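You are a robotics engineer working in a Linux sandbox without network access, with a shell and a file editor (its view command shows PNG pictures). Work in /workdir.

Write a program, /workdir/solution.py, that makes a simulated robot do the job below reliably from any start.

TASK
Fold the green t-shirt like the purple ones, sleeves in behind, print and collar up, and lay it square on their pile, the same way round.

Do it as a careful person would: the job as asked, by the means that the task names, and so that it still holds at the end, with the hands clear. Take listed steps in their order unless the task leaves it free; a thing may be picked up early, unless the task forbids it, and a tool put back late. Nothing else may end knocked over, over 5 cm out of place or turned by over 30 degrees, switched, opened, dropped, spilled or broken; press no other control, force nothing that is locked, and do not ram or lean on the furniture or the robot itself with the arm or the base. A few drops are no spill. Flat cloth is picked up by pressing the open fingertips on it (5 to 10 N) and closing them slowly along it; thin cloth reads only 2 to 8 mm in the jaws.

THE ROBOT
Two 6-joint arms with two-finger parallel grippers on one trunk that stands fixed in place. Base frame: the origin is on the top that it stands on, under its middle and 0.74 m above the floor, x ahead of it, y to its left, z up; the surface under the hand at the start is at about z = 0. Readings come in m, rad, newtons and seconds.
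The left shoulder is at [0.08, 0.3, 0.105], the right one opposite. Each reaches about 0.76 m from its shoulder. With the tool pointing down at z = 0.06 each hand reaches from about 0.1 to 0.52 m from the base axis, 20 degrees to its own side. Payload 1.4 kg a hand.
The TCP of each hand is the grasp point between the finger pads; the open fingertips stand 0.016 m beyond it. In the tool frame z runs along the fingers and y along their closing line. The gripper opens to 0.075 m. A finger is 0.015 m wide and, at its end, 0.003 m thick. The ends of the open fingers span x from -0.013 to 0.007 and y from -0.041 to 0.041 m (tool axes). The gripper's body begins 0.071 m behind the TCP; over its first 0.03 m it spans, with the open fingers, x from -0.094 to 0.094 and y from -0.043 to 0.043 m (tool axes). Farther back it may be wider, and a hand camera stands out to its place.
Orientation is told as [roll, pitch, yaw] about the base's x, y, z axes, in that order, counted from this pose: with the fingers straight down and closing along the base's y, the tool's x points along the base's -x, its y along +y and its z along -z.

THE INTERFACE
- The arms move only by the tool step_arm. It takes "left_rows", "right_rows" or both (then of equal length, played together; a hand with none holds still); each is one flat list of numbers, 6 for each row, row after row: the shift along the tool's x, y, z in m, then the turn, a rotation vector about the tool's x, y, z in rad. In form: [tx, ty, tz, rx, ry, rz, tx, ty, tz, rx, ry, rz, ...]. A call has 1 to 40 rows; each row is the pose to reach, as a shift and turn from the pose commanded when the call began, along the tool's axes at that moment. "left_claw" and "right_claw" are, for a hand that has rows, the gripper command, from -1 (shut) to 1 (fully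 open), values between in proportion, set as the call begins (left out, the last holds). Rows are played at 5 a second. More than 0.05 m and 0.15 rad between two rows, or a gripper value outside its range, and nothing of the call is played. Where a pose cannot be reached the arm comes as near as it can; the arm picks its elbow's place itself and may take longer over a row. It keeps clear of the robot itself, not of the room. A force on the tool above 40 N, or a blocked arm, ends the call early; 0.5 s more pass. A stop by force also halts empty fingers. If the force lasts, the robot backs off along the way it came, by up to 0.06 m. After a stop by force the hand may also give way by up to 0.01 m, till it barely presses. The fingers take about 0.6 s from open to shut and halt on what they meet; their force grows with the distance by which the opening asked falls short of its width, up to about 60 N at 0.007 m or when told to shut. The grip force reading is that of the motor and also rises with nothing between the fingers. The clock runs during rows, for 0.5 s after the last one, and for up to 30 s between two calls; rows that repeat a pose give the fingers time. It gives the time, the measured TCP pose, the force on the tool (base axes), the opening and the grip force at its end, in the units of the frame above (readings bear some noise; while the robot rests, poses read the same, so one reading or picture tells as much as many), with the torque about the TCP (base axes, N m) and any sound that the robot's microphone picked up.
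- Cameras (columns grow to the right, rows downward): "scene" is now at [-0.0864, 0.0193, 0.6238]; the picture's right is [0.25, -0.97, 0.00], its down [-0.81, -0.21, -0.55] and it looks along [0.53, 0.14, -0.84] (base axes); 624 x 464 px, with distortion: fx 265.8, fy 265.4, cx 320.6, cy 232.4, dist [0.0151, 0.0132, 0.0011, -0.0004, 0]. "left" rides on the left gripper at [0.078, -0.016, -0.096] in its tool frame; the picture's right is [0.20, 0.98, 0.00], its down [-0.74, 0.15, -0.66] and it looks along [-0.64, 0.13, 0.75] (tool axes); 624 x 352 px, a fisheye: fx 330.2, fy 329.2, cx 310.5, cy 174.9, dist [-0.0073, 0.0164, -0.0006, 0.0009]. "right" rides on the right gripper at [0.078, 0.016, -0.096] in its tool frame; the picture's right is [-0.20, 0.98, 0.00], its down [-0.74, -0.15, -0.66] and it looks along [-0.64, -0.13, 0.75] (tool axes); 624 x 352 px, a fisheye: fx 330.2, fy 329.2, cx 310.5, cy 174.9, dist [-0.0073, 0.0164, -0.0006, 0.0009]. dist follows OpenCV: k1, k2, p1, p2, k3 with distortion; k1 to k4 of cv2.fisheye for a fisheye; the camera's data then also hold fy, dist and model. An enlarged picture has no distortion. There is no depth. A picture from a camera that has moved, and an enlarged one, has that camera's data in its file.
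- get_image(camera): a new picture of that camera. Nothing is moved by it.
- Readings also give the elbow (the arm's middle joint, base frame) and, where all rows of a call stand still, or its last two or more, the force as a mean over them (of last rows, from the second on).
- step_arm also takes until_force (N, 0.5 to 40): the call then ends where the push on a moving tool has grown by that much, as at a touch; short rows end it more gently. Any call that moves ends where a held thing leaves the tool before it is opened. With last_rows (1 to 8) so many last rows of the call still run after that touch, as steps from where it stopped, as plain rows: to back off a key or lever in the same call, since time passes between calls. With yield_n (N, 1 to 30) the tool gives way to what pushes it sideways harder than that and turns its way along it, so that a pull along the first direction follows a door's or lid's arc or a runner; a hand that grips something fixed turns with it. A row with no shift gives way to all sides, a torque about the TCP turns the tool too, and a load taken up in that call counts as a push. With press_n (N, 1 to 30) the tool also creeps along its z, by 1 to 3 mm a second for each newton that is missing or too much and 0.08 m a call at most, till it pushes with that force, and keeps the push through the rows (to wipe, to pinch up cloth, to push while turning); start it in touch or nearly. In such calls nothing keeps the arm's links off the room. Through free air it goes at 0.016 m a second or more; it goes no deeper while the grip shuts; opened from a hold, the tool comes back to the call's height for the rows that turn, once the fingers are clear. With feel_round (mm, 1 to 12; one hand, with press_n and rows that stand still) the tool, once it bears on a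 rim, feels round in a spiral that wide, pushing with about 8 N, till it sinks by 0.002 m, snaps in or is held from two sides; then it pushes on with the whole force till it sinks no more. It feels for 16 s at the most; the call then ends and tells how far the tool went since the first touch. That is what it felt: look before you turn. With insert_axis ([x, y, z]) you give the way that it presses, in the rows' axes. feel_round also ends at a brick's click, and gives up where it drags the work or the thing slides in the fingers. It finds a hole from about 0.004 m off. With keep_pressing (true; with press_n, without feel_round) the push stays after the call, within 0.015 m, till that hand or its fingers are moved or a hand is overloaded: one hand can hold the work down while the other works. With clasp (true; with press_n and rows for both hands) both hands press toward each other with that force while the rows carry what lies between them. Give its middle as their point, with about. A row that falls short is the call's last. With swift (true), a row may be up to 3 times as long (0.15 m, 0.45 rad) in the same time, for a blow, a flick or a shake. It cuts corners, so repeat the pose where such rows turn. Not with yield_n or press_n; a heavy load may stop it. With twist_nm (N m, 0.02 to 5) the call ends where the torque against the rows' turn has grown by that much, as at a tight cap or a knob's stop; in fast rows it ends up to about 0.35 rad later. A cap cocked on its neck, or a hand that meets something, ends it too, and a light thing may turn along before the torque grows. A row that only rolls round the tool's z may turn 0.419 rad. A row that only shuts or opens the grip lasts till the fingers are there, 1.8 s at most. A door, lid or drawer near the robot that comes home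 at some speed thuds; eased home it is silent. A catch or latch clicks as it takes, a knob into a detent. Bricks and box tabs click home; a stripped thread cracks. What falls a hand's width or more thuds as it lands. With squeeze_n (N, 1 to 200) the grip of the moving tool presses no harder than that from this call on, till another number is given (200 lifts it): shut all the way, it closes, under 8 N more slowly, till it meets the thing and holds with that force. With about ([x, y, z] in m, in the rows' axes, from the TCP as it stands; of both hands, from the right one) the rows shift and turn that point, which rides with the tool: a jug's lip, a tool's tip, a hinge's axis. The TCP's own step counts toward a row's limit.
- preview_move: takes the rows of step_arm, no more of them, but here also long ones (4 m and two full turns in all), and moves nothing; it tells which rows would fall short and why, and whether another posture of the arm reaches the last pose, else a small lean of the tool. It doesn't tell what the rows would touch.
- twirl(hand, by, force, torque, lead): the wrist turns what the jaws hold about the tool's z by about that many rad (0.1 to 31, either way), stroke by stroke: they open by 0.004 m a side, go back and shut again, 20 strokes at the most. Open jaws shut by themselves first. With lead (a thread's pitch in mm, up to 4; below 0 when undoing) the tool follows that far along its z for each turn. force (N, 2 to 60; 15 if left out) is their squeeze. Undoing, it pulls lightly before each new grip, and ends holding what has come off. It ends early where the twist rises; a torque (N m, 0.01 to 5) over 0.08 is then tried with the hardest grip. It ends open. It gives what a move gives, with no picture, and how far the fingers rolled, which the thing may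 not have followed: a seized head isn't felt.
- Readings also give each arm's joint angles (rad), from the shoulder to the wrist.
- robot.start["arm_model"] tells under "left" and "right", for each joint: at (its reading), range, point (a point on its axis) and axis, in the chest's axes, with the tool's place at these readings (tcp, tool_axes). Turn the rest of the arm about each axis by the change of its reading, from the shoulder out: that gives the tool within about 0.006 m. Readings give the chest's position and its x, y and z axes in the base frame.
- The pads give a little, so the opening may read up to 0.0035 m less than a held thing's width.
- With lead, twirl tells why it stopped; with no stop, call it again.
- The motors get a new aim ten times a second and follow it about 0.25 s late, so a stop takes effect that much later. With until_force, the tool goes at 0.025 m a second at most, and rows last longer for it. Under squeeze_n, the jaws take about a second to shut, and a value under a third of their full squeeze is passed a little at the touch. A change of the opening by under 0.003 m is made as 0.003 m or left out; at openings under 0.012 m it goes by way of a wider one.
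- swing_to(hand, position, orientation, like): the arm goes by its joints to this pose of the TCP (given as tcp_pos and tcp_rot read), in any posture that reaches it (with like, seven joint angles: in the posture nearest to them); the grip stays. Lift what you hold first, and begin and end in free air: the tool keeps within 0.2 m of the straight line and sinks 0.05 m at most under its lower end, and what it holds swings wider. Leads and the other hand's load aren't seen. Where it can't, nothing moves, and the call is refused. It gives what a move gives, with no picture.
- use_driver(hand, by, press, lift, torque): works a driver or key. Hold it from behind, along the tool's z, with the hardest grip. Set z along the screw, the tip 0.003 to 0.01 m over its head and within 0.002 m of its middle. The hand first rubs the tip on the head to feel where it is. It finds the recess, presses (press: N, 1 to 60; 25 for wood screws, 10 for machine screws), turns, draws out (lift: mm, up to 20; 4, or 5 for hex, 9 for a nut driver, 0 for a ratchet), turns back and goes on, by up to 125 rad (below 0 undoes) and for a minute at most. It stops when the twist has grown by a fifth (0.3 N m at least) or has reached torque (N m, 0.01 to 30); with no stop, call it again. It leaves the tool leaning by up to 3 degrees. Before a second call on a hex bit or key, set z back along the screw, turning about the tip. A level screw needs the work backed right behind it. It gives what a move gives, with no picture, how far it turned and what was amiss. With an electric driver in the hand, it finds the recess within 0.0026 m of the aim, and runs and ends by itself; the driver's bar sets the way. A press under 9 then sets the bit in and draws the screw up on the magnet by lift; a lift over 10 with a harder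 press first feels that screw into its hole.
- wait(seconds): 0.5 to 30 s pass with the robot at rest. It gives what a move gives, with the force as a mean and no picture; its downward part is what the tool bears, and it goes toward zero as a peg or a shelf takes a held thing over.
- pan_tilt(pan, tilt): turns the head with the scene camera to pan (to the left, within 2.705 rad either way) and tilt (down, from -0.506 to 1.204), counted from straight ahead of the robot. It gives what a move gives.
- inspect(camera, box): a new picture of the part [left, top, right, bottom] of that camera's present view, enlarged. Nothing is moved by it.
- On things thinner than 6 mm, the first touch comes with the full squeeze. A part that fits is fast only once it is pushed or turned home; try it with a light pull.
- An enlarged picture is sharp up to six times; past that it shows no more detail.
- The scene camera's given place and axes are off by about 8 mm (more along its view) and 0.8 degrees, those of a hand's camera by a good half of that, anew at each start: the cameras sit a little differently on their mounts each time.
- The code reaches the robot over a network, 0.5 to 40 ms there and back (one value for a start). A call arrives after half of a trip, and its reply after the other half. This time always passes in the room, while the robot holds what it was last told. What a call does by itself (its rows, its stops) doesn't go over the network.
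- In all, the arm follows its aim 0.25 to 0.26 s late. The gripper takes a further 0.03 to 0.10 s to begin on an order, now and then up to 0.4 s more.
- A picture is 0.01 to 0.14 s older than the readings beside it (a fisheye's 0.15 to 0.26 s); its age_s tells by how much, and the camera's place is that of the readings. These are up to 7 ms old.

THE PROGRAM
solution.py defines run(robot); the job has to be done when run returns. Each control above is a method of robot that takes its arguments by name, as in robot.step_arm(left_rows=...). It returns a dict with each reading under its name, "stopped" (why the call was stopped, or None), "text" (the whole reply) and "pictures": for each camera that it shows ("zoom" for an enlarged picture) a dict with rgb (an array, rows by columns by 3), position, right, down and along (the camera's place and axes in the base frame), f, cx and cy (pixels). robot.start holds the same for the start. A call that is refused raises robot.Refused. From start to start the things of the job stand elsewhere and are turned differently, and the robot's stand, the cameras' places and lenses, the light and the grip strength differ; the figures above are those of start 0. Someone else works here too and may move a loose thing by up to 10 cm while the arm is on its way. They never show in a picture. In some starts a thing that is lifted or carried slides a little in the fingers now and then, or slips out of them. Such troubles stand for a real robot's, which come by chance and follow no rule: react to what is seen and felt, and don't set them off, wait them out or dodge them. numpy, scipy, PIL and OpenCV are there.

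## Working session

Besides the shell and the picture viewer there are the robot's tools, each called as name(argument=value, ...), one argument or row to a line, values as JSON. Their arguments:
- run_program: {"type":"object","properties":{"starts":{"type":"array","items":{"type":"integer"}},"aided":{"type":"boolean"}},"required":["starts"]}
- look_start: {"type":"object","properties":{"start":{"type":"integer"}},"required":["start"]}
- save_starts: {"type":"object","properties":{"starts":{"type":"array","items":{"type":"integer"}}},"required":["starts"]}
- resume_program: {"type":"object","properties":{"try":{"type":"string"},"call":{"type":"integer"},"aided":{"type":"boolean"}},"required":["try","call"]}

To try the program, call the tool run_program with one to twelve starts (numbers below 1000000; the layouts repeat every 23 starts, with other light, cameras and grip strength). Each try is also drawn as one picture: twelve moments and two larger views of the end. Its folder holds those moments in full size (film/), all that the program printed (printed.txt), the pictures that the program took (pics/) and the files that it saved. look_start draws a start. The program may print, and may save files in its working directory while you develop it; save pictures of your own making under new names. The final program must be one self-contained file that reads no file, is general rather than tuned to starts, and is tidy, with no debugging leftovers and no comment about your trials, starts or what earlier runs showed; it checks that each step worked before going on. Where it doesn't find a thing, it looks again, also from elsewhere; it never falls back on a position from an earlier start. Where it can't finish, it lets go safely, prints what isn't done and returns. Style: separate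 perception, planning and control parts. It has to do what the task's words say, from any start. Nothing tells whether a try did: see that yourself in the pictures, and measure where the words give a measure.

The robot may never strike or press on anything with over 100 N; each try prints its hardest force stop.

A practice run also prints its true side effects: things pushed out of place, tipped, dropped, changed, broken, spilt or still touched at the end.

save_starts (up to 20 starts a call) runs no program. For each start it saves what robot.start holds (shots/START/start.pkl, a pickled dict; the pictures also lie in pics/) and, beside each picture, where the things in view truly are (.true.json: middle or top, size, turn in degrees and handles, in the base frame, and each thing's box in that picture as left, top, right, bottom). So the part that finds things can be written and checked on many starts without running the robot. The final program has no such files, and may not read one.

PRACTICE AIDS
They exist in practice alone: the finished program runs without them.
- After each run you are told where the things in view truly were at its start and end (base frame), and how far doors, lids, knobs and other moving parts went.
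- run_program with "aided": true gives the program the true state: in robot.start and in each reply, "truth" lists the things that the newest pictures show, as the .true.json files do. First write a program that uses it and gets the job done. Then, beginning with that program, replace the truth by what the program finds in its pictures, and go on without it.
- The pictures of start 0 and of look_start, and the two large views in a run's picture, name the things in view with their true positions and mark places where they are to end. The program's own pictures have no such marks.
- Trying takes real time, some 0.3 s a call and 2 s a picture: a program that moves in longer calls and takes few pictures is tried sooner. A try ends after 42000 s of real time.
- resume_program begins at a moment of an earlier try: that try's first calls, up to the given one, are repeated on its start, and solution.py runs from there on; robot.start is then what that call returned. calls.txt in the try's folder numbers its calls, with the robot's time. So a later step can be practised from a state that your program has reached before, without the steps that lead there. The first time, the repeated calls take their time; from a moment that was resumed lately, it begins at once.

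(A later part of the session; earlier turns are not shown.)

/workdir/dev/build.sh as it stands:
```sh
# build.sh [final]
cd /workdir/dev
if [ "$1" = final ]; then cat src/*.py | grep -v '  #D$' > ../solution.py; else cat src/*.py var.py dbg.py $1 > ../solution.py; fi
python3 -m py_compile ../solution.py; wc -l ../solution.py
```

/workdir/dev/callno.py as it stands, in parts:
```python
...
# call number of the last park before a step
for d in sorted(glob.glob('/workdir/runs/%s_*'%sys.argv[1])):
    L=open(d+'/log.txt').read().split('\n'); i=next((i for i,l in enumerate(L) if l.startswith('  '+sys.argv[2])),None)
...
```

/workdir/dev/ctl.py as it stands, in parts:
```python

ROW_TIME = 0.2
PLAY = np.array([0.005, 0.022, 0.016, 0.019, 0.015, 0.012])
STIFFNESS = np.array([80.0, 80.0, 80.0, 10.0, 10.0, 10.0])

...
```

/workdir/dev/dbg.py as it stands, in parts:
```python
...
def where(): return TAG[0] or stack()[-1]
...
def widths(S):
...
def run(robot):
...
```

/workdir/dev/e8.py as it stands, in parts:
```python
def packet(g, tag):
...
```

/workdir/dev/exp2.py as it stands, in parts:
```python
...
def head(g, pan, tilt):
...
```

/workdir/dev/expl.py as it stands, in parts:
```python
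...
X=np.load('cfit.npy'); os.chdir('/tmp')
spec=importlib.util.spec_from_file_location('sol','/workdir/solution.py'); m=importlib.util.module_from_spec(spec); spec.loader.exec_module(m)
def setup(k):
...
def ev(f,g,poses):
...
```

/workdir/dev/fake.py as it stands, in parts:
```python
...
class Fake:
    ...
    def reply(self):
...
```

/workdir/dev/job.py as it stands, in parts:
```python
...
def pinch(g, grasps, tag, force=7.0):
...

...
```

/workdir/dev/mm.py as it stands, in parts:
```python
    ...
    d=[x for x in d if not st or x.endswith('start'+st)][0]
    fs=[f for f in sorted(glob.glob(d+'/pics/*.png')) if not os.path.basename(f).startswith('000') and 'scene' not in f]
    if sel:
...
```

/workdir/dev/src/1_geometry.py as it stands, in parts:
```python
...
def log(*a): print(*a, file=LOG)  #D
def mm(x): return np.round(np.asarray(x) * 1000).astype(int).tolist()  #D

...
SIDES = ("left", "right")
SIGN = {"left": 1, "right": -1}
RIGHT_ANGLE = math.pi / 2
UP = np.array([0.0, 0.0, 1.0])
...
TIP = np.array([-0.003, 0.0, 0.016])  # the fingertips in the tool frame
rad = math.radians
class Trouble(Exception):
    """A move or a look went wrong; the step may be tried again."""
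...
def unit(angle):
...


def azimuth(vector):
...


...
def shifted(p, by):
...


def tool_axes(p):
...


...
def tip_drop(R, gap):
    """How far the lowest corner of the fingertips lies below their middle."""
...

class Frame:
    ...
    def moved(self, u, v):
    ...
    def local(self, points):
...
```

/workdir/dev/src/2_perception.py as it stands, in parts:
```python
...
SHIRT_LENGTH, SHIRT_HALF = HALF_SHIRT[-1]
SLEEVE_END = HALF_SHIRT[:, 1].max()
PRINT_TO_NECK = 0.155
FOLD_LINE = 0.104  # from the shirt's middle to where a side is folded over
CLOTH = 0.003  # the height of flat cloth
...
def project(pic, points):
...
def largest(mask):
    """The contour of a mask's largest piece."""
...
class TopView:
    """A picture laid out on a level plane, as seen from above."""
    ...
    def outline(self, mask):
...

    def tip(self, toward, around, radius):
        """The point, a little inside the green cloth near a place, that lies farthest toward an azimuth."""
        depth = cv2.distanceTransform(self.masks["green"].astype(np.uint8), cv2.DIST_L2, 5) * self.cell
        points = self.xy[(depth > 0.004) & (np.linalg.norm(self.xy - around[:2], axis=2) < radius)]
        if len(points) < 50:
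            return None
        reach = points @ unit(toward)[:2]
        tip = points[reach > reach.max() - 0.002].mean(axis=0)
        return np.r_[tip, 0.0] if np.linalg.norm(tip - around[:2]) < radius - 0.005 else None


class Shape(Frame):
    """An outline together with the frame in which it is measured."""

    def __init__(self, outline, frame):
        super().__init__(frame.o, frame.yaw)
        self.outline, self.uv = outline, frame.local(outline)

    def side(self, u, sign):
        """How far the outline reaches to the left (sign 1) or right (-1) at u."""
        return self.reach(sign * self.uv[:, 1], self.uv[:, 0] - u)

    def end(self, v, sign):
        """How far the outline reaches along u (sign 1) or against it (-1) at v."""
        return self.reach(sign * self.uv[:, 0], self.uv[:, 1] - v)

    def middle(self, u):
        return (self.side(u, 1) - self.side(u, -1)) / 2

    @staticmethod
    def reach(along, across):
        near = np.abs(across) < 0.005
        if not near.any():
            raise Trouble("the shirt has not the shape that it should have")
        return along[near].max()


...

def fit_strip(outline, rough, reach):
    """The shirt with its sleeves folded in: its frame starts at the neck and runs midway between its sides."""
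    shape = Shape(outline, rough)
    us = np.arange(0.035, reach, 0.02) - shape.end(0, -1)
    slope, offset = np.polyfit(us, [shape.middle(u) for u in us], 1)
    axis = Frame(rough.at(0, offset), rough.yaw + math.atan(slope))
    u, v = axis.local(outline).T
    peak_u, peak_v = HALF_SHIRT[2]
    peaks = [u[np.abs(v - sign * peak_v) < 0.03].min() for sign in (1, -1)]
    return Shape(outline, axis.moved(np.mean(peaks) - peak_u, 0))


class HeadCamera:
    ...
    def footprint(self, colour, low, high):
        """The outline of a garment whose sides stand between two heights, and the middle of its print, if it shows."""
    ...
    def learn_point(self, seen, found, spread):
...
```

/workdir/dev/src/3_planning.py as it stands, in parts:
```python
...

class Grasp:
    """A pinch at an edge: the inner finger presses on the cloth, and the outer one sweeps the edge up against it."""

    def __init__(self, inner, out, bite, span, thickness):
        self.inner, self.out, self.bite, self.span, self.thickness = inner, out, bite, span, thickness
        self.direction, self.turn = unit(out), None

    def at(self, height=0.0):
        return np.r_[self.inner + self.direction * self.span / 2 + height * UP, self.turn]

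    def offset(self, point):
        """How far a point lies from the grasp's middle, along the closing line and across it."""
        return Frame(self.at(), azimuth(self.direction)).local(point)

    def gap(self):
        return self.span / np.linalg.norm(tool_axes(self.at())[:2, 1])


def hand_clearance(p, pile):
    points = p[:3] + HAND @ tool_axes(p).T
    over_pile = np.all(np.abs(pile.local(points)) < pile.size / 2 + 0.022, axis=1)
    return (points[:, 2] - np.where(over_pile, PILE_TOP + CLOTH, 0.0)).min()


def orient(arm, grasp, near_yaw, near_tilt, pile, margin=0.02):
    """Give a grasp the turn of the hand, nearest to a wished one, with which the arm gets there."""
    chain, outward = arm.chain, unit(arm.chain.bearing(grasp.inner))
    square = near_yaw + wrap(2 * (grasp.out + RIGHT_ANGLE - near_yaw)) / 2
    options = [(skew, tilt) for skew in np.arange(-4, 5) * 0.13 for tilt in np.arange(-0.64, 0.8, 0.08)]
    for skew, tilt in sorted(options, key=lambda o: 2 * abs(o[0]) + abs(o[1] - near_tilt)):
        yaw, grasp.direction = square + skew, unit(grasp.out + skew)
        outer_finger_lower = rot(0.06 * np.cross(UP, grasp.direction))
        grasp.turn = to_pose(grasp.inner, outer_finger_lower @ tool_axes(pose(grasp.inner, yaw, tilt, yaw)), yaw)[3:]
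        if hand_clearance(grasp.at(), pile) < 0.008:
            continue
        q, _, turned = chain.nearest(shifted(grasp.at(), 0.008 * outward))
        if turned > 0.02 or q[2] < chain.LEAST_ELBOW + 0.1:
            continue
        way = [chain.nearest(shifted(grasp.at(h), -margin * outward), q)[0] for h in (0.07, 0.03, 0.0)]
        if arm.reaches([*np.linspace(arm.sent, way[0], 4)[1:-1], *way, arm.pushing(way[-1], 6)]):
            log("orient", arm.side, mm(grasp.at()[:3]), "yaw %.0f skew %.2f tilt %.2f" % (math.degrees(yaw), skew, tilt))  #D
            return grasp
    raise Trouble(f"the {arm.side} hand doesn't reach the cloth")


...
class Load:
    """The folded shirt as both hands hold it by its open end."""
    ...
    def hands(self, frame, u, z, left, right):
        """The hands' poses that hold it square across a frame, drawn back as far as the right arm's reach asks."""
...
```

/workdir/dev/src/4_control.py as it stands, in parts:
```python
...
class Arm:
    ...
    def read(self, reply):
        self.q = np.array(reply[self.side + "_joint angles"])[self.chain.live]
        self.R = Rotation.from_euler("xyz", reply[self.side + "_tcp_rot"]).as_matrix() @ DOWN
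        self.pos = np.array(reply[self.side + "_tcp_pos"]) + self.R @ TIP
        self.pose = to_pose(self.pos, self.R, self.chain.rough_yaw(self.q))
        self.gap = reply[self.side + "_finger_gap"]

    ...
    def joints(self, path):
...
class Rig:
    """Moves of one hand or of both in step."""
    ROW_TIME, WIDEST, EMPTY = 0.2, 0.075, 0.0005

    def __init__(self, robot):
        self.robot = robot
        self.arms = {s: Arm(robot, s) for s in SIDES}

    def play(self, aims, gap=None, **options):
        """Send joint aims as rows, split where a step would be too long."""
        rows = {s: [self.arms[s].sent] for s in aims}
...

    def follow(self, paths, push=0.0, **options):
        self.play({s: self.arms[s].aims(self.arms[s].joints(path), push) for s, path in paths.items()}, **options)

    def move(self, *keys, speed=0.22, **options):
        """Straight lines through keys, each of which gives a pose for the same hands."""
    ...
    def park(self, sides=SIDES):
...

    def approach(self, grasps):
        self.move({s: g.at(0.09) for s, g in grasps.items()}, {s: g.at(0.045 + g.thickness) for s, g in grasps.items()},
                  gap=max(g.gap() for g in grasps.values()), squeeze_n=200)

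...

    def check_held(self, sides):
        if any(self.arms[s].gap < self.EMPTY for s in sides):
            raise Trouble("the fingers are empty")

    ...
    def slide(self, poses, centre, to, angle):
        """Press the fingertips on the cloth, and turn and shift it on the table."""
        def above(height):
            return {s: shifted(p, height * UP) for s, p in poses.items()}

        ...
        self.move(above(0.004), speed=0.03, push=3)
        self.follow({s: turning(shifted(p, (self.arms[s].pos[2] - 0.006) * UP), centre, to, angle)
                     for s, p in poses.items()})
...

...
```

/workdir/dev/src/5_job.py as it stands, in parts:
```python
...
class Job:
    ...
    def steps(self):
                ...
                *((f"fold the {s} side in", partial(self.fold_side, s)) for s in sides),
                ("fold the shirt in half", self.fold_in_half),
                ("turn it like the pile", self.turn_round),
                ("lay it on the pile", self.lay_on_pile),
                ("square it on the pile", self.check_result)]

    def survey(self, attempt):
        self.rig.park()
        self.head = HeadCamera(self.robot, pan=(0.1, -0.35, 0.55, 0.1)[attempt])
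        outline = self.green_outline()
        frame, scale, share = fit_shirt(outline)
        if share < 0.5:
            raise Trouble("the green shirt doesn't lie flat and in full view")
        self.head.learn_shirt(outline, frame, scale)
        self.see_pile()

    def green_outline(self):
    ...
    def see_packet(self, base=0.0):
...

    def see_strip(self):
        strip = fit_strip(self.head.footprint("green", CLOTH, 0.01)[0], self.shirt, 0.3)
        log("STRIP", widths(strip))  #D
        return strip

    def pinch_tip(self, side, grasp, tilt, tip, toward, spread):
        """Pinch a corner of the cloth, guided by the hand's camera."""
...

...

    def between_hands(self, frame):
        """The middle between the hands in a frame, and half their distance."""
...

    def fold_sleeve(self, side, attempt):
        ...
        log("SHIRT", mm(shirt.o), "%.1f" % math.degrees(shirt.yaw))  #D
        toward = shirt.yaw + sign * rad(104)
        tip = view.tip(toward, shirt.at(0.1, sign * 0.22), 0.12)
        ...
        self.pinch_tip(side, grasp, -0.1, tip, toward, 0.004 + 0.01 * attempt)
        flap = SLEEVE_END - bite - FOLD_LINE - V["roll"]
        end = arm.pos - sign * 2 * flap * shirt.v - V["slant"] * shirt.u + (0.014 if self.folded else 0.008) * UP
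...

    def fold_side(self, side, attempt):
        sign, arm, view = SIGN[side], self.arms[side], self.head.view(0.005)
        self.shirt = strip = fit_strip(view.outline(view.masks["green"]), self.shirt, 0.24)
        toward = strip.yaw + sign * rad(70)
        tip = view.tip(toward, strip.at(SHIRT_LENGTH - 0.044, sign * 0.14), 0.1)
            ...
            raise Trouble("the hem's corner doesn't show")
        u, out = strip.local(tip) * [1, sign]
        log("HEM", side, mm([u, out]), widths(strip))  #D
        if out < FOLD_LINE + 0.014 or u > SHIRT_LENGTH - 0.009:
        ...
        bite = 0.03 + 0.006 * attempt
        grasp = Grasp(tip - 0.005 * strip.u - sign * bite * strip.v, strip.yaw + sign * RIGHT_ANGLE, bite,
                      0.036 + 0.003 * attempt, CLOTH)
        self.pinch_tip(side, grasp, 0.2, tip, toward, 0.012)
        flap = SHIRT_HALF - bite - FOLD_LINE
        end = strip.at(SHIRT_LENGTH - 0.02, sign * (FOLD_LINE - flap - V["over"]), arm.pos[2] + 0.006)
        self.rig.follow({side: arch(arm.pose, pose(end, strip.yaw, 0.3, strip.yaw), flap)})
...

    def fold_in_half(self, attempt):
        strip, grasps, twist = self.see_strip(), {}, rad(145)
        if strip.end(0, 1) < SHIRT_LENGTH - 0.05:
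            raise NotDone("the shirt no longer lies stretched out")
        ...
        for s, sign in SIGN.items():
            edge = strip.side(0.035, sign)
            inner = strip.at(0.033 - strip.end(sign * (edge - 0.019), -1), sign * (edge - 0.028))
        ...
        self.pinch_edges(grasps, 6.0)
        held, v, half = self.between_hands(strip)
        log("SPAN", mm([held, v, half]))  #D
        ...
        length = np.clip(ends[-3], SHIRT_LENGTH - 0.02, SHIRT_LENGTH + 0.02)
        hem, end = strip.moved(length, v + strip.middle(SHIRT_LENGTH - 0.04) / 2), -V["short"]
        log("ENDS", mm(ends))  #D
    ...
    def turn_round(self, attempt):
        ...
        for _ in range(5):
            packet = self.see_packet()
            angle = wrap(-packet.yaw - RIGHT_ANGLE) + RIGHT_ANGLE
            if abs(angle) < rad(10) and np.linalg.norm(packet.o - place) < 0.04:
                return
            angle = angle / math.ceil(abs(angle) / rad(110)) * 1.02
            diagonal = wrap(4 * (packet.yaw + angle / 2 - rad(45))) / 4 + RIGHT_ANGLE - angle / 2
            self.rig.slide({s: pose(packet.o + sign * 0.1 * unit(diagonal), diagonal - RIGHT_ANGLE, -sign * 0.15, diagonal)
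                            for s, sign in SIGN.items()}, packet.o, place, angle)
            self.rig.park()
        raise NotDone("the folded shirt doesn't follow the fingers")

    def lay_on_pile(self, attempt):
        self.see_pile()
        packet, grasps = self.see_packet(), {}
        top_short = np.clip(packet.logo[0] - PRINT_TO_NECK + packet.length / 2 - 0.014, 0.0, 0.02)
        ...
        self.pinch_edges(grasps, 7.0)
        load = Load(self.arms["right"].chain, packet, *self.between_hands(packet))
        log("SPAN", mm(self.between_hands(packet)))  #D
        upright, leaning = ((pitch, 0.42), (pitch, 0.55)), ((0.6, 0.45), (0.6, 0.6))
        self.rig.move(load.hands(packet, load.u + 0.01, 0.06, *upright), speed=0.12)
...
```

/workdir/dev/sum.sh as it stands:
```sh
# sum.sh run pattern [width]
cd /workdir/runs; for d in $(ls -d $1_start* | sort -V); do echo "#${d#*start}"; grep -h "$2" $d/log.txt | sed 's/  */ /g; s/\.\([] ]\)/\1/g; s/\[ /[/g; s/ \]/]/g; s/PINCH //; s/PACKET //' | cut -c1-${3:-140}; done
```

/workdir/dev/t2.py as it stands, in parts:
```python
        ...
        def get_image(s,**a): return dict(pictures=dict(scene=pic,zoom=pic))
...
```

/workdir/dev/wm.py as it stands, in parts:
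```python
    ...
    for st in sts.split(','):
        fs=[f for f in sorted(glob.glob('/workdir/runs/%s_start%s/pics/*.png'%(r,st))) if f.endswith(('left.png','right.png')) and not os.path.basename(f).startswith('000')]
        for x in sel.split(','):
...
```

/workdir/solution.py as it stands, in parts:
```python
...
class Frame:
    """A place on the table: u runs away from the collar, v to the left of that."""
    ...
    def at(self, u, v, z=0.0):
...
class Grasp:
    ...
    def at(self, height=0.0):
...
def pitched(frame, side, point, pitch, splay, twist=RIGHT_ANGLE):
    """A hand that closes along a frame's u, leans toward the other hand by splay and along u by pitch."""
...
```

View /workdir/pics/m.png

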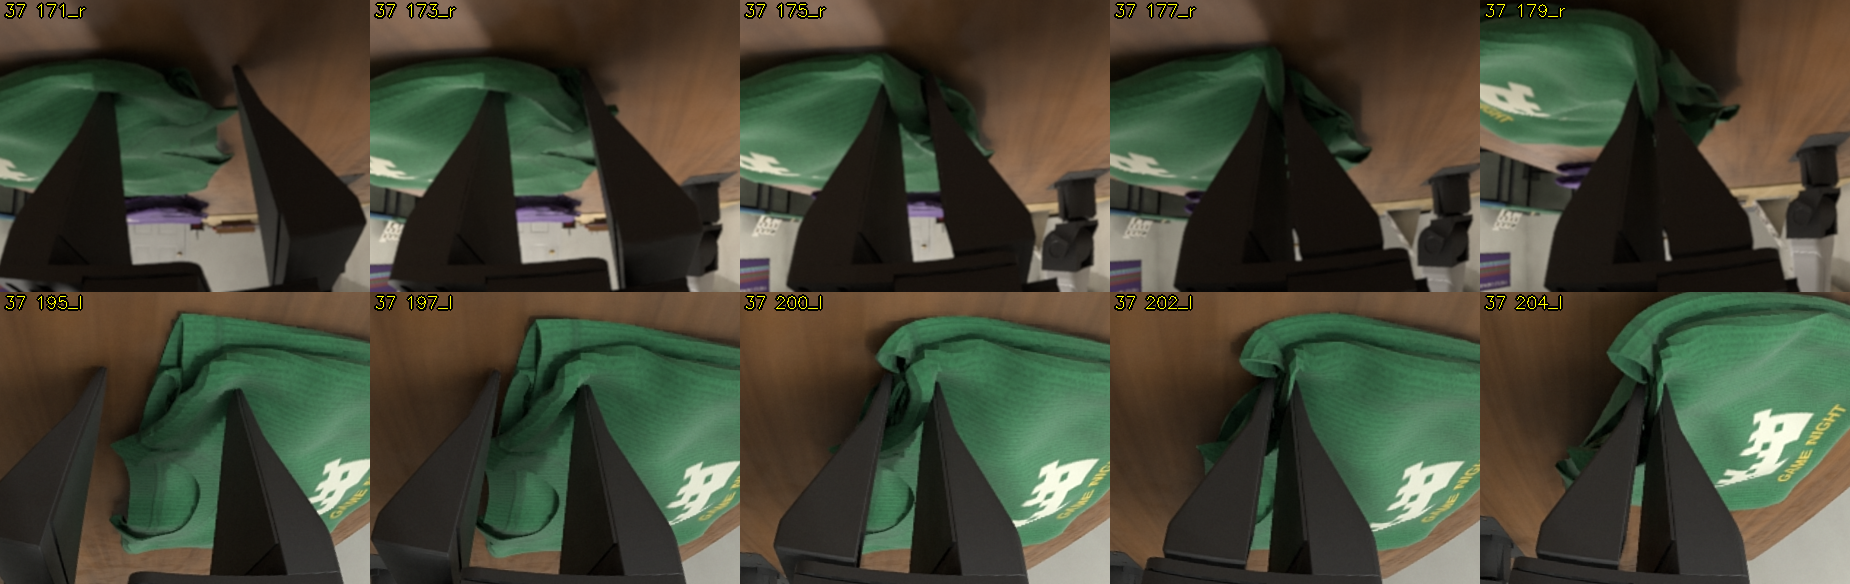

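```bash
cd /workdir/dev; bash sum.sh 023 "^HEM\|^BITE fold\|^PINCH fold_in\|^SPAN \[[0-9]\|^LAID\|^FAIL" 60 | grep -v "stopped in row . ([a-z]* hand): the\|hem stayed" | sed 's/fold_in_half//; s/\(HEM [a-z]* \[[^]]*\]\).*/\1/; s/HEM //; s/(3., //g; s/Trouble//; s/, / /g' | tr -d "'{}()" | tr '\n' ' ' | sed 's/#/\n#/g'; python3 - <<'EOF'
import subprocess
subprocess.run("python3 tv.py 6 0.012 0.3,0.63,-0.17,0.17 0.78 023:fold_in_half",shell=True)
EOF
```

```text
#23 right [446 170] left [448 168] BITE  l: -13 r: -4 BITE  l: -4  [0.0024 0.0032] SPAN [30 0 78] LAID [-34 1 82] FAIL 0 "the green shirts print doesnt show" FAIL 1 "the green shirts print doesnt show" FAIL 2 "the green shirts print doesnt show" FAIL 3 "the green shirts print doesnt show" 
#24 right [458 149] left [436 169] BITE  l: 2 r: -4  [0.0031 0.0031] SPAN [27 -1 83] LAID [-34 1 87] 
#25 right [431 169] left [430 171] BITE  l: 4 r: 3  [0.0028 0.0031] SPAN [28 1 86] LAID [-33 -2 90] 
#27 right [431 179] left [497 119] BITE  l: 6 r: 2 BITE  l: 0  [0.0029 0.0031] SPAN [30 4 75] LAID [-34 0 76] FAIL 0 NotDone"its corners lie up to 3.3 cm off the piles, 
#28 right [497 120] left [426 183] BITE  l: 2 r: -14 BITE  r: -8 BITE  r: -4  [0.0035 0.0019] SPAN [26 3 84] LAID [-32 2 88] 
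#30 right [445 158] left [431 182] BITE  l: -18 r: -11 BITE  l: -1 r: 2  [0.0035 0.0031] SPAN [37 0 78] LAID [-33 1 81] 
#31 right [492 136] left [448 181] BITE  l: -25 r: -14 BITE  l: -8 r: 2 BITE  l: -3  [0.0026 0.0033] SPAN [39 6 70] LAID [-32 -4 73] FAIL 1 the fingers are empty 
#32 right [441 155] left [420 167] BITE  l: -30 r: -8 BITE  l: -30 r: -1 BITE  l: -14 FAIL 0 the edge is not where it was seen BITE  l: -33 r: -10 BITE  l: -33 r: -4 BITE  l: 3  [0.0015 0.003] SPAN [26 -7 61] LAID [-36 2 66] 
#35 right [449 176] left [489 134] BITE  l: -16 r: -10 BITE  l: -6 r: -5  [0.0 0.0017] FAIL 0 the fingers are empty BITE  l: -16 r: -15 BITE  l: -9 r: -4 BITE  l: -5  [0.0 0.0029] FAIL 1 the fingers are empty BITE  l: -20 r: -17 BITE  l: -11 r: -4 BITE  l: -5  [0.0 0.0032] FAIL 2 the fingers are empty BITE  l: -25 r: -20 BITE  l: -9 r: -6 BITE  l: -3  [0.0025 0.0032] SPAN [41 2 81] LAID [-31 2 83] 
#37 right [441 150] left [415 173] left [415 169] BITE  l: 10 r: -4 BITE  l: -1  [0.0031 0.0017] SPAN [21 9 90] LAID [-35 0 95] FAIL 1 the fingers are empty 
#38 right [443 161] left [430 173] BITE  l: -3 r: -4  [0.0027 0.0027] SPAN [29 2 81] LAID [-31 1 83] FAIL 0 the fingers are empty 
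#40 right [445 163] left [436 174] BITE  l: -5 r: -7 BITE  r: -2  [0.002 0.0029] SPAN [27 0 75] LAID [-31 1 77] 
```

View /workdir/pics/m.png

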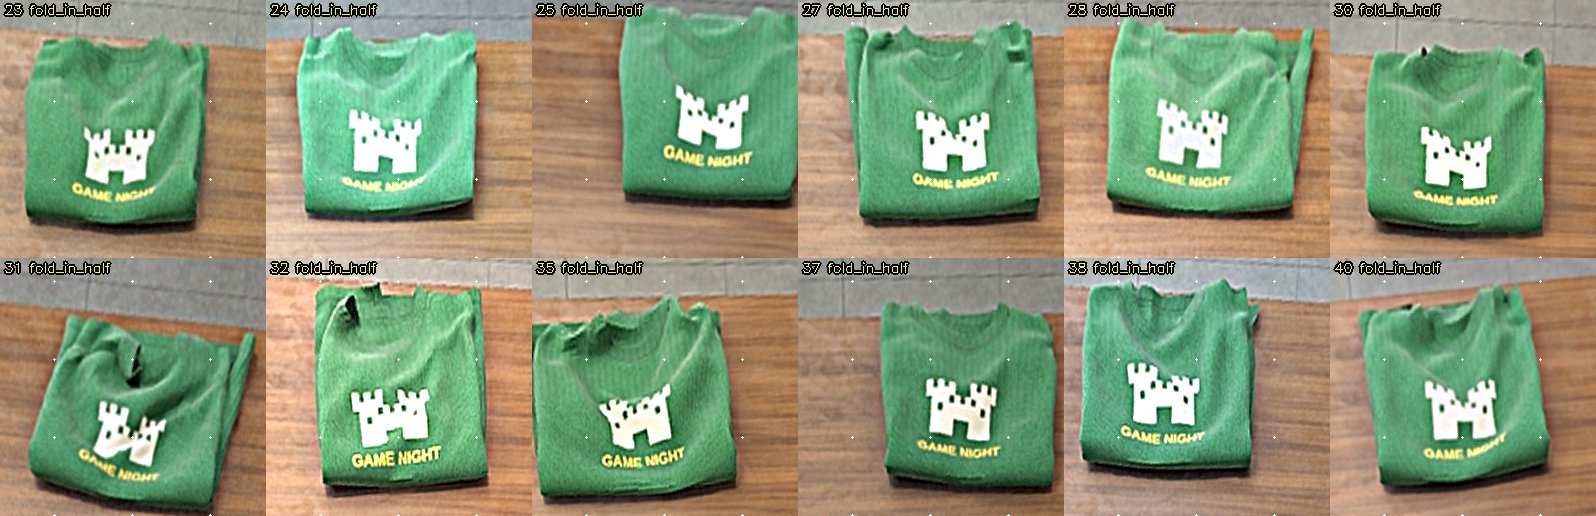

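```bash
cd /workdir/dev; cat > wt.py <<'EOF'
"""wrist montage by tag: wt.py cols run/starts:tag:idx,idx"""
import sys,glob,os
from per0 import *
cols=int(sys.argv[1]); ims=[]
for a in sys.argv[2:]:
    run,tag,sel=a.split(':'); r,_,sts=run.partition('/')
    for st in (sts.split(',') if sts else sorted((d.split('start')[-1] for d in glob.glob('/workdir/runs/%s_*'%r)),key=int)):
        d='/workdir/runs/%s_start%s/'%(r,st)
        fs=[f for f in sorted(glob.glob(d+'pics/*.png')) if f.endswith(('left.png','right.png')) and not os.path.basename(f).startswith('000')]
        fs=[f for f,l in zip(fs,[l for l in open(d+'log.txt') if l.startswith('WRIST')]) if l.split()[1].startswith(tag)]
        for x in sel.split(','):
            if int(x)>=len(fs) or -int(x)>len(fs): continue
            f=fs[int(x)]; im=cv2.imread(f)[70:250,155:475].copy()
            t=st+' '+os.path.basename(f)[:5]; cv2.putText(im,t,(4,16),0,0.5,(0,0,0),3); cv2.putText(im,t,(4,16),0,0.5,(0,255,255),1); ims.append(im)
while len(ims)%cols: ims.append(np.zeros_like(ims[0]))
cv2.imwrite('/workdir/pics/m.png',np.vstack([np.hstack(ims[i:i+cols]) for i in range(0,len(ims),cols)]))
EOF
python3 wt.py 5 023/23,30,31,32,35:fold_in:0 023/23,30,31,32,35:fold_in:1 023/23,30,31,32,35:fold_in:2; bash sum.sh 023 "^WRIST" | sed 's/WRIST fold_//; s/WRIST //; s/eft//; s/ight//; s/, / /g; s/sleeve/s/; s/side/h/; s/in_half/A/; s/lay_on_pile/T/; s/True/-/' | tr '\n' ' ' | sed 's/#/\n#/g' | grep "#3[0125]" | cut -c1-260
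```

```text
#30 s r - s r - s l [1 4 0] s l [2 6 0] h r - h l [1 -2 1] A l - A r - A l - A r - T l - T r - T l - T r - 
#31 s r - s l - s l - h l - h l - A l - A r - A l [-3 -2 -2] A r [-5 3 -3] A l [-3 -3 -2] T l - T r [-5 2 -4] T l - T l - T l [-3 2 -3] T r - T l [-2 -1 -2] T r [-4 3 -3] T r - 
#32 s r - s r - s l - s l - h r - h r - h l - A l [-4 7 -4] A r - A l - A r - A l [-4 5 -4] A l [-4 5 -4] A r - A l - A r - A l [-4 4 -4] T l - T r - T l - T r - T l - T r - T l - T r [-3 12 0] T l - T r - T l - T l - T r - T l - 
#35 s r - s r - s l - s l - h r [0 7 1] h r - A l - A r - A l [-2 -1 -2] A r [1 3 2] A l [-3 -1 -2] A r - A l [-3 -1 -2] A r [1 3 2] A l [-2 -1 -2] A l [-3 -2 -2] A r [2 2 2] A l [-3 -1 -2] A r [2 3 2] A l [-2 -1 -2] A l - A r [2 2 2] A l [-2 -1 -2] A r [1 3 2
```

View /workdir/pics/m.png

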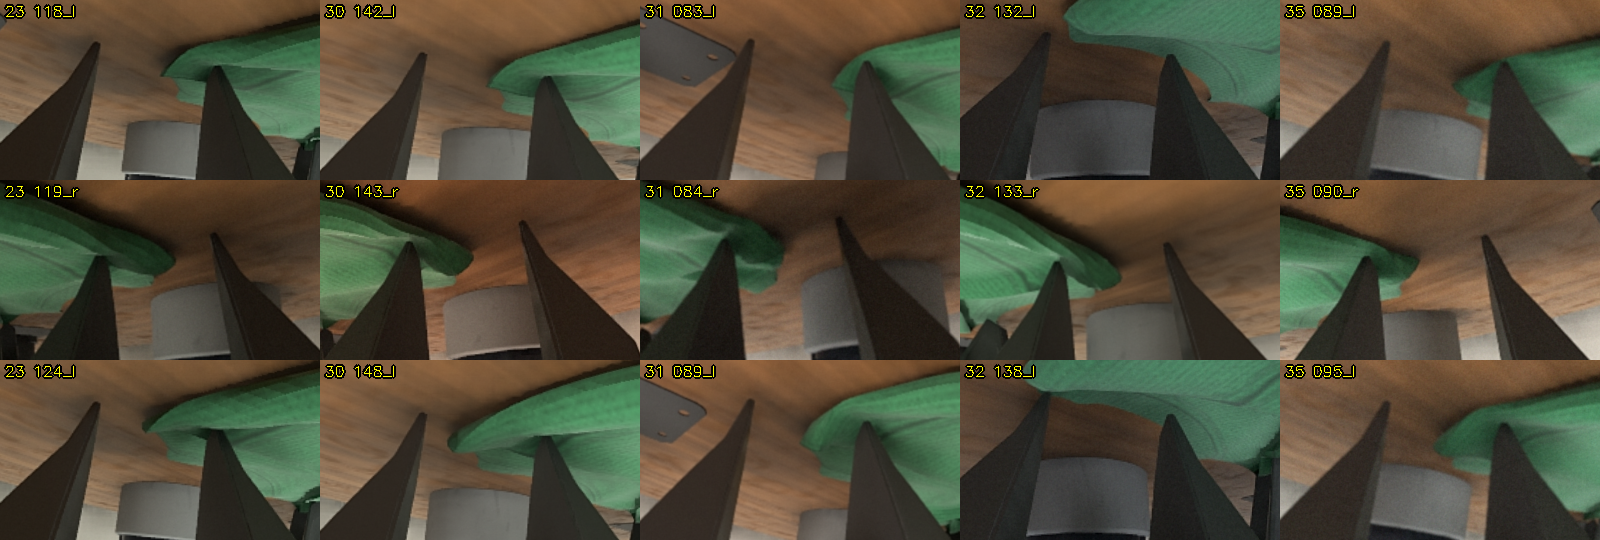

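```bash
cd /workdir/dev; python3 tv.py 6 0.005 0.04,0.62,-0.17,0.19 0.72 023/27,28,31,32,35,37:fold_in_half#0; cp ../pics/m.png /tmp/a.png; python3 tv.py 6 0.005 0.04,0.62,-0.22,0.24 0.5635 023/27,28,31,32,35,37:fold_side#0; python3 -c "
import cv2,numpy as np
a,c=[cv2.imread(f) for f in('/tmp/a.png','/workdir/pics/m.png')]
cv2.imwrite('/workdir/pics/m.png',np.vstack([cv2.resize(c,(a.shape[1],c.shape[0])),a]))"; grep "^STRIP\|^orient\|^SHIRT\|^tip\|^LOOK fold_in" ../runs/023_start32/log.txt | cut -c1-125 | head -22
```

```text
SHIRT [80, 22, 0] -2.2
orient right [179, -252, 0] yaw -2 skew 0.00 tilt -0.32
tip right [14, 3, 0] 10
tip right [16, 4, 0] 3
SHIRT [88, 9, 0] -0.7
orient left [197, 276, 0] yaw 14 skew 0.26 tilt -0.16
tip left [2, -18, 0] 21
orient left [203, 258, 0] yaw -1 skew 0.00 tilt -0.24
tip left [-6, -16, 0] 2
orient right [518, -156, 0] yaw -2 skew 0.00 tilt 0.24
tip right [6, -4, 0] 5
tip right [-1, -5, 0] 4
orient left [506, 143, 0] yaw -2 skew 0.00 tilt 0.24
tip left [-8, -2, 0] 5
LOOK fold_in_half own [[574, 28, 22], [559, -48, 19], [211, 60, 11], [222, -55, 29]] neck [0.103, 0.03, 0.002] top 0.032 open
STRIP [(93, 90), (96, 96), (98, 99), (98, 99), (103, 97), (107, 92), (113, 86)]
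orient left [107, 89, 0] yaw -148 skew 0.00 tilt 0.56
orient right [109, -76, 0] yaw 142 skew 0.00 tilt 0.56
LOOK fold_in_half own [[571, 27, 21], [558, -49, 19], [206, 57, 11], [219, -58, 28]] neck [0.098, 0.024, 0.002] top 0.032 ope
STRIP [(93, 92), (96, 97), (98, 99), (99, 99), (103, 99), (104, 97), (107, 92)]
orient left [101, 84, 0] yaw -146 skew 0.00 tilt 0.56
orient right [108, -82, 0] yaw 144 skew 0.00 tilt 0.56
```

View /workdir/pics/m.png

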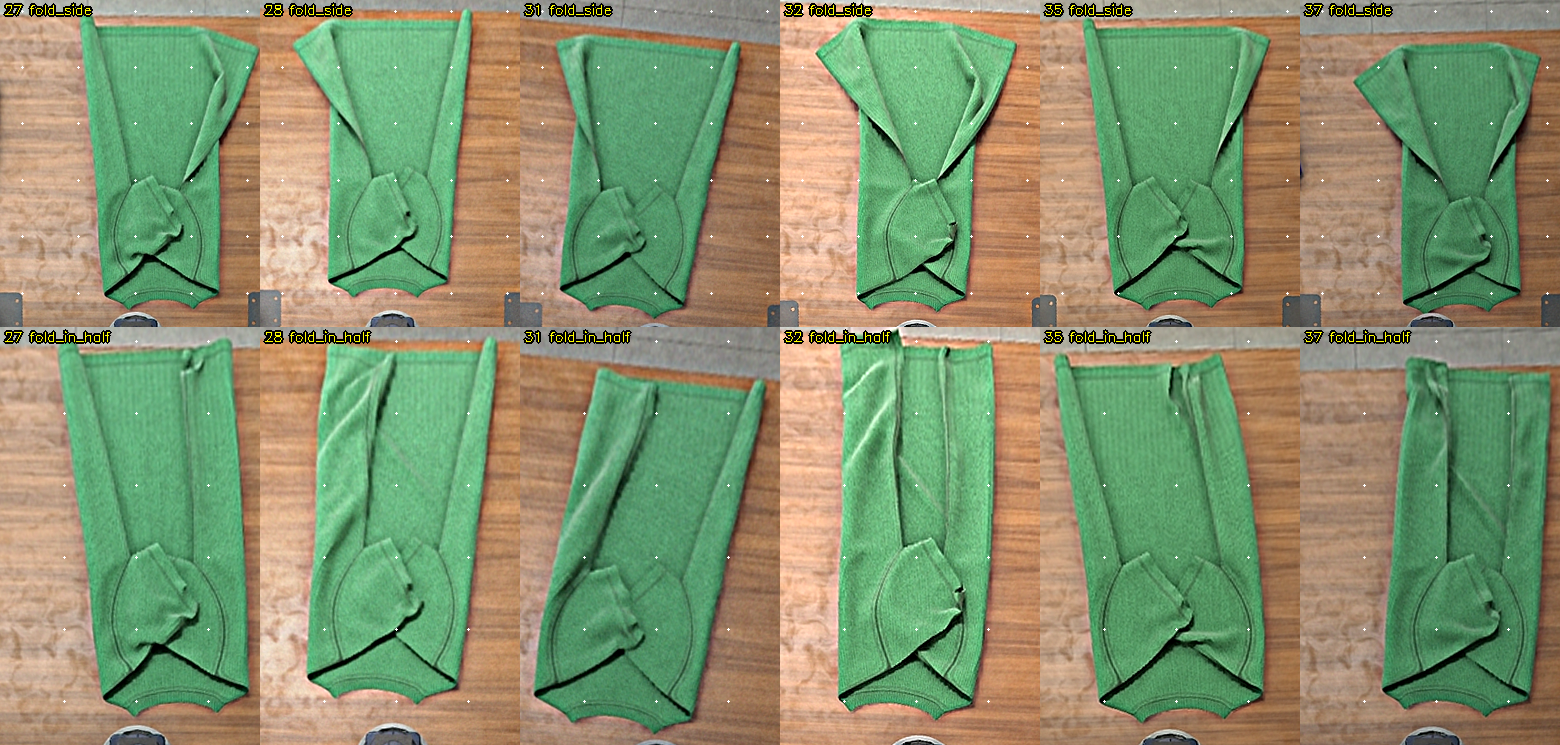

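```bash
cd /workdir/dev; cp ../runs/021_start1/solution.py old/sol021.py; sed -i "s#/workdir/solution.py#/workdir/dev/old/sol021.py#" expl.py; cat > /tmp/q.py <<'EOF'
import sys; sys.path.insert(0,'/workdir/dev')
from expl import *
f,g=setup(1); F=m.Frame(np.array([.33,0]),0)
for l,r,zl,zr in((.15,.8,.005,.025),(.15,.8,.05,.025),(.2,.7,.005,.02),(.2,.7,.04,.02),(.2,.6,.005,.02),(.2,.6,.04,.02),(.3,.5,.06,.06),(.38,.56,.005,.005),(.35,.35,.005,.005)):
    print(l,r,zl,zr,ev(f,g,{'left':m.pitched(F,'left',F.at(-.095,.074,zl),.15,l),'right':m.pitched(F,'right',F.at(-.08,-.074,zr),.15,r)}))
EOF
python3 /tmp/q.py; sed -n '/^class HandCamera/,$p' src/2_perception.py | head -5
```

```text
0.15 0.8 0.005 0.025 0,0/68 59 24 56
0.15 0.8 0.05 0.025 0,0/65 59 24 50
0.2 0.7 0.005 0.02 0,0/66 75 33 48
0.2 0.7 0.04 0.02 0,0/60 75 33 43
0.2 0.6 0.005 0.02 0,0/57 84 47 36
0.2 0.6 0.04 0.02 0,0/51 84 47 30
0.3 0.5 0.06 0.06 0,0/51 102 101 29
0.38 0.56 0.005 0.005 0,0/62 80 38 45
0.35 0.35 0.005 0.005 0,0/34 82 66 16
class HandCamera:
    """A hand's camera, with the error of its mount worked out from where it shows the fingertips."""

    def __init__(self, robot, arm):
        self.robot, self.arm, self.offsets = robot, arm, []
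```

```bash
cd /workdir/dev
python3 - <<'EOF'
import re
s=open('src/2_perception.py').read()
a=s.index('    def tip(self'); b=s.index('class Shape')
s=s[:a]+'''    def tip(self, around, toward, radius=0.06):
        """The point, a little inside the green cloth near a place, that lies farthest toward an azimuth."""
        depth = cv2.distanceTransform(self.masks["green"].astype(np.uint8), cv2.DIST_L2, 5) * self.cell
        points = self.xy[(depth > 0.004) & (np.linalg.norm(self.xy - around[:2], axis=2) < radius)]
        if len(points) > 50:
            reach = points @ unit(toward)[:2]
            tip = points[reach > reach.max() - 0.002].mean(axis=0)
            if np.linalg.norm(tip - around[:2]) < radius - 0.005:
                return np.r_[tip, 0.0]
        raise Trouble("the cloth's corner doesn't show")

    def corner(self, around, yaw, sign):
        """Where the left (sign 1) or right (-1) side of green cloth that runs along an azimuth meets its near end."""
        cloth = Shape(self.green, Frame(around, yaw))
        side = cloth.side(0.035, sign)
        return cloth.at(-cloth.end(sign * (side - 0.014), -1), sign * side)


'''+s[b:]
a=s.index('class HandCamera')
s=s[:a]+'''class HandCamera:
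    """A hand's camera, with the error of its mount worked out from where it shows the fingertips."""

    def __init__(self, robot, arm):
        self.robot, self.arm, self.offset = robot, arm, np.zeros(3)

    def picture(self):
        pic = self.robot.get_image(camera=self.arm.side)["pictures"][self.arm.side]
        log("WRIST", where(), self.arm.side)  #D
        return dict(pic, position=pic["position"] + self.arm.R @ self.offset)

    def view(self, height):
        """The cloth round the fingertips, on the plane at a height above them."""
        arm = self.arm
        area = np.c_[arm.pos[:2] - 0.09, arm.pos[:2] + 0.09]
        return TopView(self.picture(), area, arm.pos[2] - tip_drop(arm.R, arm.gap) + height, cell=0.001)

    def fingers(self):
        """A picture, and where the fingertips truly are."""
        tips = np.array([[0.01, sign * (self.arm.gap / 2 + 0.0015), 0.0] for sign in (-1, 1)])
        return self.picture(), self.arm.pos + tips @ self.arm.R.T

    def learn_mount(self, shots):
        """Find the fingertips as what is darker in one of two pictures with different openings."""
        light = [cv2.GaussianBlur(np.log(np.sum(pic["rgb"], axis=2) + 20.0), (0, 0), 1.0) for pic, _ in shots]
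        change = light[1] - light[0] - np.median(light[1] - light[0])
        offsets = []
        for (pic, tips), darker in zip(shots, (change, -change)):
            for tip, expected in zip(tips, project(pic, tips)):
                x, y = expected.astype(int) - (36, 40)
                patch = darker[y:y + 90, x:x + 72]
                with suppress(Trouble):
                    finger = largest(patch > max(0.15, 0.45 * np.percentile(patch, 97)))[:, 0]
                    top = finger[:, 1].min()
                    found = x + finger[finger[:, 1] <= top + 3, 0].mean(), y + top
                    dx, dy = (expected - found) * np.linalg.norm(tip - pic["position"]) / pic["f"]
                    offsets.append(self.arm.R.T @ (dx * np.asarray(pic["right"]) + dy * np.asarray(pic["down"])))
        log("MOUNT", self.arm.side, mm(offsets))  #D
        if len(offsets) >= 3:
            self.offset = self.offset + np.median(offsets, axis=0)


'''
open('src/2_perception.py','w').write(s)

s=open('src/3_planning.py').read()
a=s.index('class Grasp'); b=s.index('def hand_clearance')
s=s[:a]+'''class Grasp:
    """A pinch at a corner: the inner finger presses on the cloth, and the outer one sweeps the edge up against it.

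    find(view, near) gives the corner's place; the inner finger stands inset from that, and the outer one a span
    farther toward the azimuth out.
    """

    def __init__(self, find, corner, inset, out, span, thickness):
        self.find, self.corner, self.inset = find, corner, inset
        self.out, self.span, self.thickness = out, span, thickness
        self.direction, self.turn = unit(out), np.zeros(3)

    def at(self, height=0.0):
        """The hand's pose with its lowest fingertip at a height."""
        p = np.r_[self.corner + self.inset + self.direction * self.span / 2, self.turn]
        return shifted(p, (height + tip_drop(tool_axes(p), self.span)) * UP)

    def miss(self, point):
        """How far a point is off the grasp; across the closing line that matters less."""
        return np.linalg.norm(Frame(self.at(), azimuth(self.direction)).local(point) * [1.0, 0.45])


'''+s[b:]
s=s.replace("grasp.inner","grasp.corner")
open('src/3_planning.py','w').write(s)

s=open('src/4_control.py').read()
a=s.index('    def approach'); b=s.index('    def check_held')
s=s[:a]+'''    def approach(self, poses, gap):
        self.move(*({s: shifted(p, height * UP) for s, p in poses.items()} for height in (0.085, 0.045)),
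                  gap=gap, squeeze_n=200)

    def land(self, poses, force):
        """Lower the hands by steps until they touch, then press."""
        sides = list(poses)
        for height, speed in ((0.022, 0.07), (0.008, 0.028), (-0.001, 0.025)):
            self.move({s: shifted(poses[s], height * UP) for s in sides}, speed=speed)
            sides = [s for s in sides if self.arms[s].force[2] < self.TOUCH]
            if not sides:
                break
        self.play({s: self.arms[s].aims([self.arms[s].q], force) for s in poses})

    def shut(self, grasps, force, stages):
        """Close the pressing fingers while the hands move so that the inner fingers stay where they stand."""
        begin = {s: self.arms[s].pos for s in grasps}
        for share in np.arange(1, stages + 1) / stages:
            aims = {}
            for s, g in grasps.items():
                point = begin[s] - g.direction * (share * g.span / 2 + 0.004 * (stages - 1))
                aims[s] = self.arms[s].aims(self.arms[s].joints([np.r_[point, g.turn]]), force, 4)[1:]
            self.play(aims, gap=(1 - share) * g.span, squeeze_n=60)
        log("PINCH", where(), [self.arms[s].gap for s in grasps], "moved", [mm((begin[s] - self.arms[s].pos) @ g.direction) for s, g in grasps.items()])  #D
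        self.check_held(grasps)

'''+s[b:]
a=s.index('        def above(height)'); b=s.index('        self.follow({s: turning')
s=s[:a]+'''        self.approach(poses, 0.02)
        self.land({s: shifted(p, 0.005 * UP) for s, p in poses.items()}, 3.0)
'''+s[b:]
s=s.replace("ROW_TIME, WIDEST, EMPTY = 0.2, 0.075, 0.0005","ROW_TIME = 0.2\n    WIDEST, EMPTY = 0.075, 0.0005  # openings\n    TOUCH = 11.0  # the upward force beyond which a sinking hand has met the table")
s=s.replace('''        self.gap = reply[self.side + "_finger_gap"]''','''        self.gap, self.force = reply[self.side + "_finger_gap"], reply[self.side + "_ft_force"]''')
s=s.replace('''    def follow(self, paths, push=0.0, **options):
        self.play({s: self.arms[s].aims(self.arms[s].joints(path), push)''','''    def follow(self, paths, **options):
        self.play({s: self.arms[s].aims(self.arms[s].joints(path))''')
open('src/4_control.py','w').write(s)

s=open('src/5_job.py').read()
s=s.replace('''        self.rig.park()
        self.head = HeadCamera''','''        self.rig.park()
        shots = {s: [] for s in SIDES}
        for gap in (0.06, 0.02):
            self.rig.play({s: [arm.sent] * 4 for s, arm in self.arms.items()}, gap=gap)
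            for s, camera in self.hands.items():
                shots[s].append(camera.fingers())
        for s, camera in self.hands.items():
            camera.learn_mount(shots[s])
        self.head = HeadCamera''')
a=s.index('    def pinch_tip'); b=s.index('    def between_hands')
s=s[:a]+'''    def pinch(self, grasps, force, stages=1, doubt=0.012, replan=None):
        """Pinch corners, guided by the hands' cameras; what these find, within a doubt, corrects the head's camera."""
        seen, landing = {s: g.corner for s, g in grasps.items()}, dict(grasps)
        self.rig.approach({s: g.at() for s, g in grasps.items()}, max(g.span for g in grasps.values()))
        for tolerance in (0.005, 0.007, 0.012):
            self.rig.land({s: g.at() for s, g in landing.items()}, force)
            for s, g in landing.items():
                g.corner = g.find(self.hands[s].view(g.thickness), g.corner)
                log("TIP", where(), s, mm((g.corner - seen[s])[:2]), mm(Frame(g.at(), azimuth(g.direction)).local(self.arms[s].pos)))  #D
            landing = {s: g for s, g in landing.items() if g.miss(self.arms[s].pos) > tolerance}
            if not landing:
                for s, g in grasps.items():
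                    self.head.learn_point(seen[s], g.corner, doubt)
                return self.rig.shut(grasps, force, stages)
            self.rig.move({s: np.r_[self.arms[s].pos + (0.016 + 2 * g.thickness) * UP, g.turn] for s, g in landing.items()})
            if replan and any(g.miss(self.arms[s].pos) > 0.01 for s, g in landing.items()):
                replan()
        raise Trouble("the fingers don't get to the corner")

'''+s[b:]
a=s.index('        toward = shirt.yaw + sign * rad(104)'); b=s.index('        flap = SLEEVE_END')
s=s[:a]+'''        find, bite = partial(TopView.tip, toward=shirt.yaw + sign * rad(104)), 0.026 + 0.006 * attempt
        grasp = Grasp(find, find(view, shirt.at(0.1, sign * 0.22), radius=0.12), 0.004 * shirt.u - sign * bite * shirt.v,
                      shirt.yaw + sign * RIGHT_ANGLE, 0.035 + 0.003 * attempt, 0.002)
        plan = partial(orient, arm, grasp, shirt.yaw, -0.1, self.pile)
        self.pinch({side: plan()}, 7.0, doubt=0.004 + 0.01 * attempt, replan=plan)
'''+s[b:]
a=s.index('        toward = strip.yaw + sign * rad(70)'); b=s.index('        u, out = strip.local(tip)')
s=s[:a]+'''        find = partial(TopView.tip, toward=strip.yaw + sign * rad(70))
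        tip = find(view, strip.at(SHIRT_LENGTH - 0.044, sign * 0.14), radius=0.1)
'''+s[b:]
a=s.index('        grasp = Grasp(tip - 0.005'); b=s.index('        flap = SHIRT_HALF')
s=s[:a]+'''        grasp = Grasp(find, tip, -0.002 * strip.u - sign * bite * strip.v, strip.yaw + sign * RIGHT_ANGLE,
                      0.036 + 0.003 * attempt, CLOTH)
        plan = partial(orient, arm, grasp, strip.yaw, 0.2, self.pile)
        self.pinch({side: plan()}, 7.0, replan=plan)
'''+s[b:]
s=s.replace("end = strip.at(SHIRT_LENGTH - 0.02,","end = strip.at(SHIRT_LENGTH - 0.024,")
s=s.replace('''    def see_strip(self):
        strip = fit_strip(self.head.footprint("green", CLOTH, 0.01)[0], self.shirt, 0.3)
        log("STRIP", widths(strip))  #D
        return strip
''','''    def see_strip(self):
        view = self.head.view(0.005)
        self.shirt = fit_strip(view.outline(view.masks["green"]), self.shirt)
        log("STRIP", where(), widths(self.shirt))  #D
        return view, self.shirt
''')
s=s.replace('''        sign, arm, view = SIGN[side], self.arms[side], self.head.view(0.005)
        self.shirt = strip = fit_strip(view.outline(view.masks["green"]), self.shirt, 0.24)
''','''        sign, arm = SIGN[side], self.arms[side]
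        view, strip = self.see_strip()
''').replace(', mm([u, out]), widths(strip))',', mm([u, out]))')
s=s.replace("        strip, grasps, twist = self.see_strip(), {}, rad(145)\n","        view, strip = self.see_strip()\n        grasps, twist = {}, rad(145)\n")
a=s.index('            edge = strip.side(0.035'); b=s.index('        held, v, half = self.between_hands(strip)')
s=s[:a]+'''            out = strip.yaw + sign * (3 * RIGHT_ANGLE - twist)
            find = partial(TopView.tip, toward=out)
            grasp = Grasp(find, find(view, strip.at(0.01, sign * FOLD_LINE)), -(V["abite"] + 0.003 * attempt) * unit(out),
                          out, 0.046, 0.006)
            grasps[s] = orient(self.arms[s], grasp, strip.yaw - sign * twist, 0.56, self.pile, margin=0.004)
        self.pinch(grasps, 6.0, stages=2, doubt=0.02)
'''+s[b:]
s=s.replace("strip.moved(length, v + strip.middle(SHIRT_LENGTH - 0.04) / 2)","strip.moved(length, v / 2 + strip.middle(SHIRT_LENGTH - 0.04))")
a=s.index('        packet, grasps = self.see_packet(), {}'); b=s.index('        load = Load(')
s=s[:a]+'''        packet = self.see_packet()
        top_short = np.clip(packet.logo[0] - PRINT_TO_NECK + packet.length / 2 - 0.014, 0.0, 0.015)
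        bite, pitch, view = V["tbite"] + top_short + 0.004 * attempt, V["dip"], self.head.view(0.006)
        for s in SIDES[::-1]:
            sign = SIGN[s]
            find = partial(TopView.corner, yaw=packet.yaw, sign=sign)
            corner = find(view, packet.at(-packet.length / 2, sign * packet.width / 2))
            inward = max(0.022, sign * packet.local(corner)[1] - V["tv"])
            grasp = Grasp(find, corner, bite * packet.u - sign * inward * packet.v, packet.yaw + math.pi, bite + 0.012, 0.005)
            grasp.turn = pitched(packet, s, corner, pitch, 0.15)[3:]
            self.pinch({s: grasp}, 7.0, stages=3, doubt=0.03)
            if s == "right":
                self.rig.move({s: pitched(packet, s, self.arms[s].pos + 0.012 * UP, pitch, 0.6)})
'''+s[b:]
s=s.replace("((pitch, 0.42), (pitch, 0.55)), ((0.6, 0.45), (0.6, 0.6))","((pitch, 0.25), (pitch, 0.5)), ((0.6, 0.25), (0.6, 0.55))")
open('src/5_job.py','w').write(s)
s=open('src/2_perception.py').read()
s=s.replace("def fit_strip(outline, rough, reach):","def fit_strip(outline, rough):").replace("np.arange(0.035, reach, 0.02)","np.arange(0.035, SHIRT_LENGTH / 2, 0.02)")
open('src/2_perception.py','w').write(s)
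EOF
cat > var.py <<'EOF'
V = dict(roll=0.012, slant=0.015, over=0.006, abite=0.029, ataut=0.005, az=0.105, short=0.027, past=0.01, bsweep=0.025,
         tbite=0.04, tv=0.076, taut=0.003, far=0.105, near=0.11, peek="lifted hang", dip=0.12)
def variant(k): return dict(ataut=(0.005, 0.01)[k // 2 % 2], tbite=(0.037, 0.045)[k % 2])
EOF
bash build.sh; cat > lg.sh <<'EOF'
# compact logs: lg.sh run pattern
bash sum.sh $1 "$2" ${3:-70} | sed 's/fold_sleeve/s/; s/fold_side/h/; s/fold_in_half/A/; s/lay_on_pile/T/; s/left/l/; s/right/r/; s/, / /g; s/Trouble//; s/^TIP //; s/0\.00/./g' | tr -d "'{}()" | tr '\n' ' ' | sed 's/#/\n#/g'; echo
EOF
```

```text
1054 ../solution.py
```

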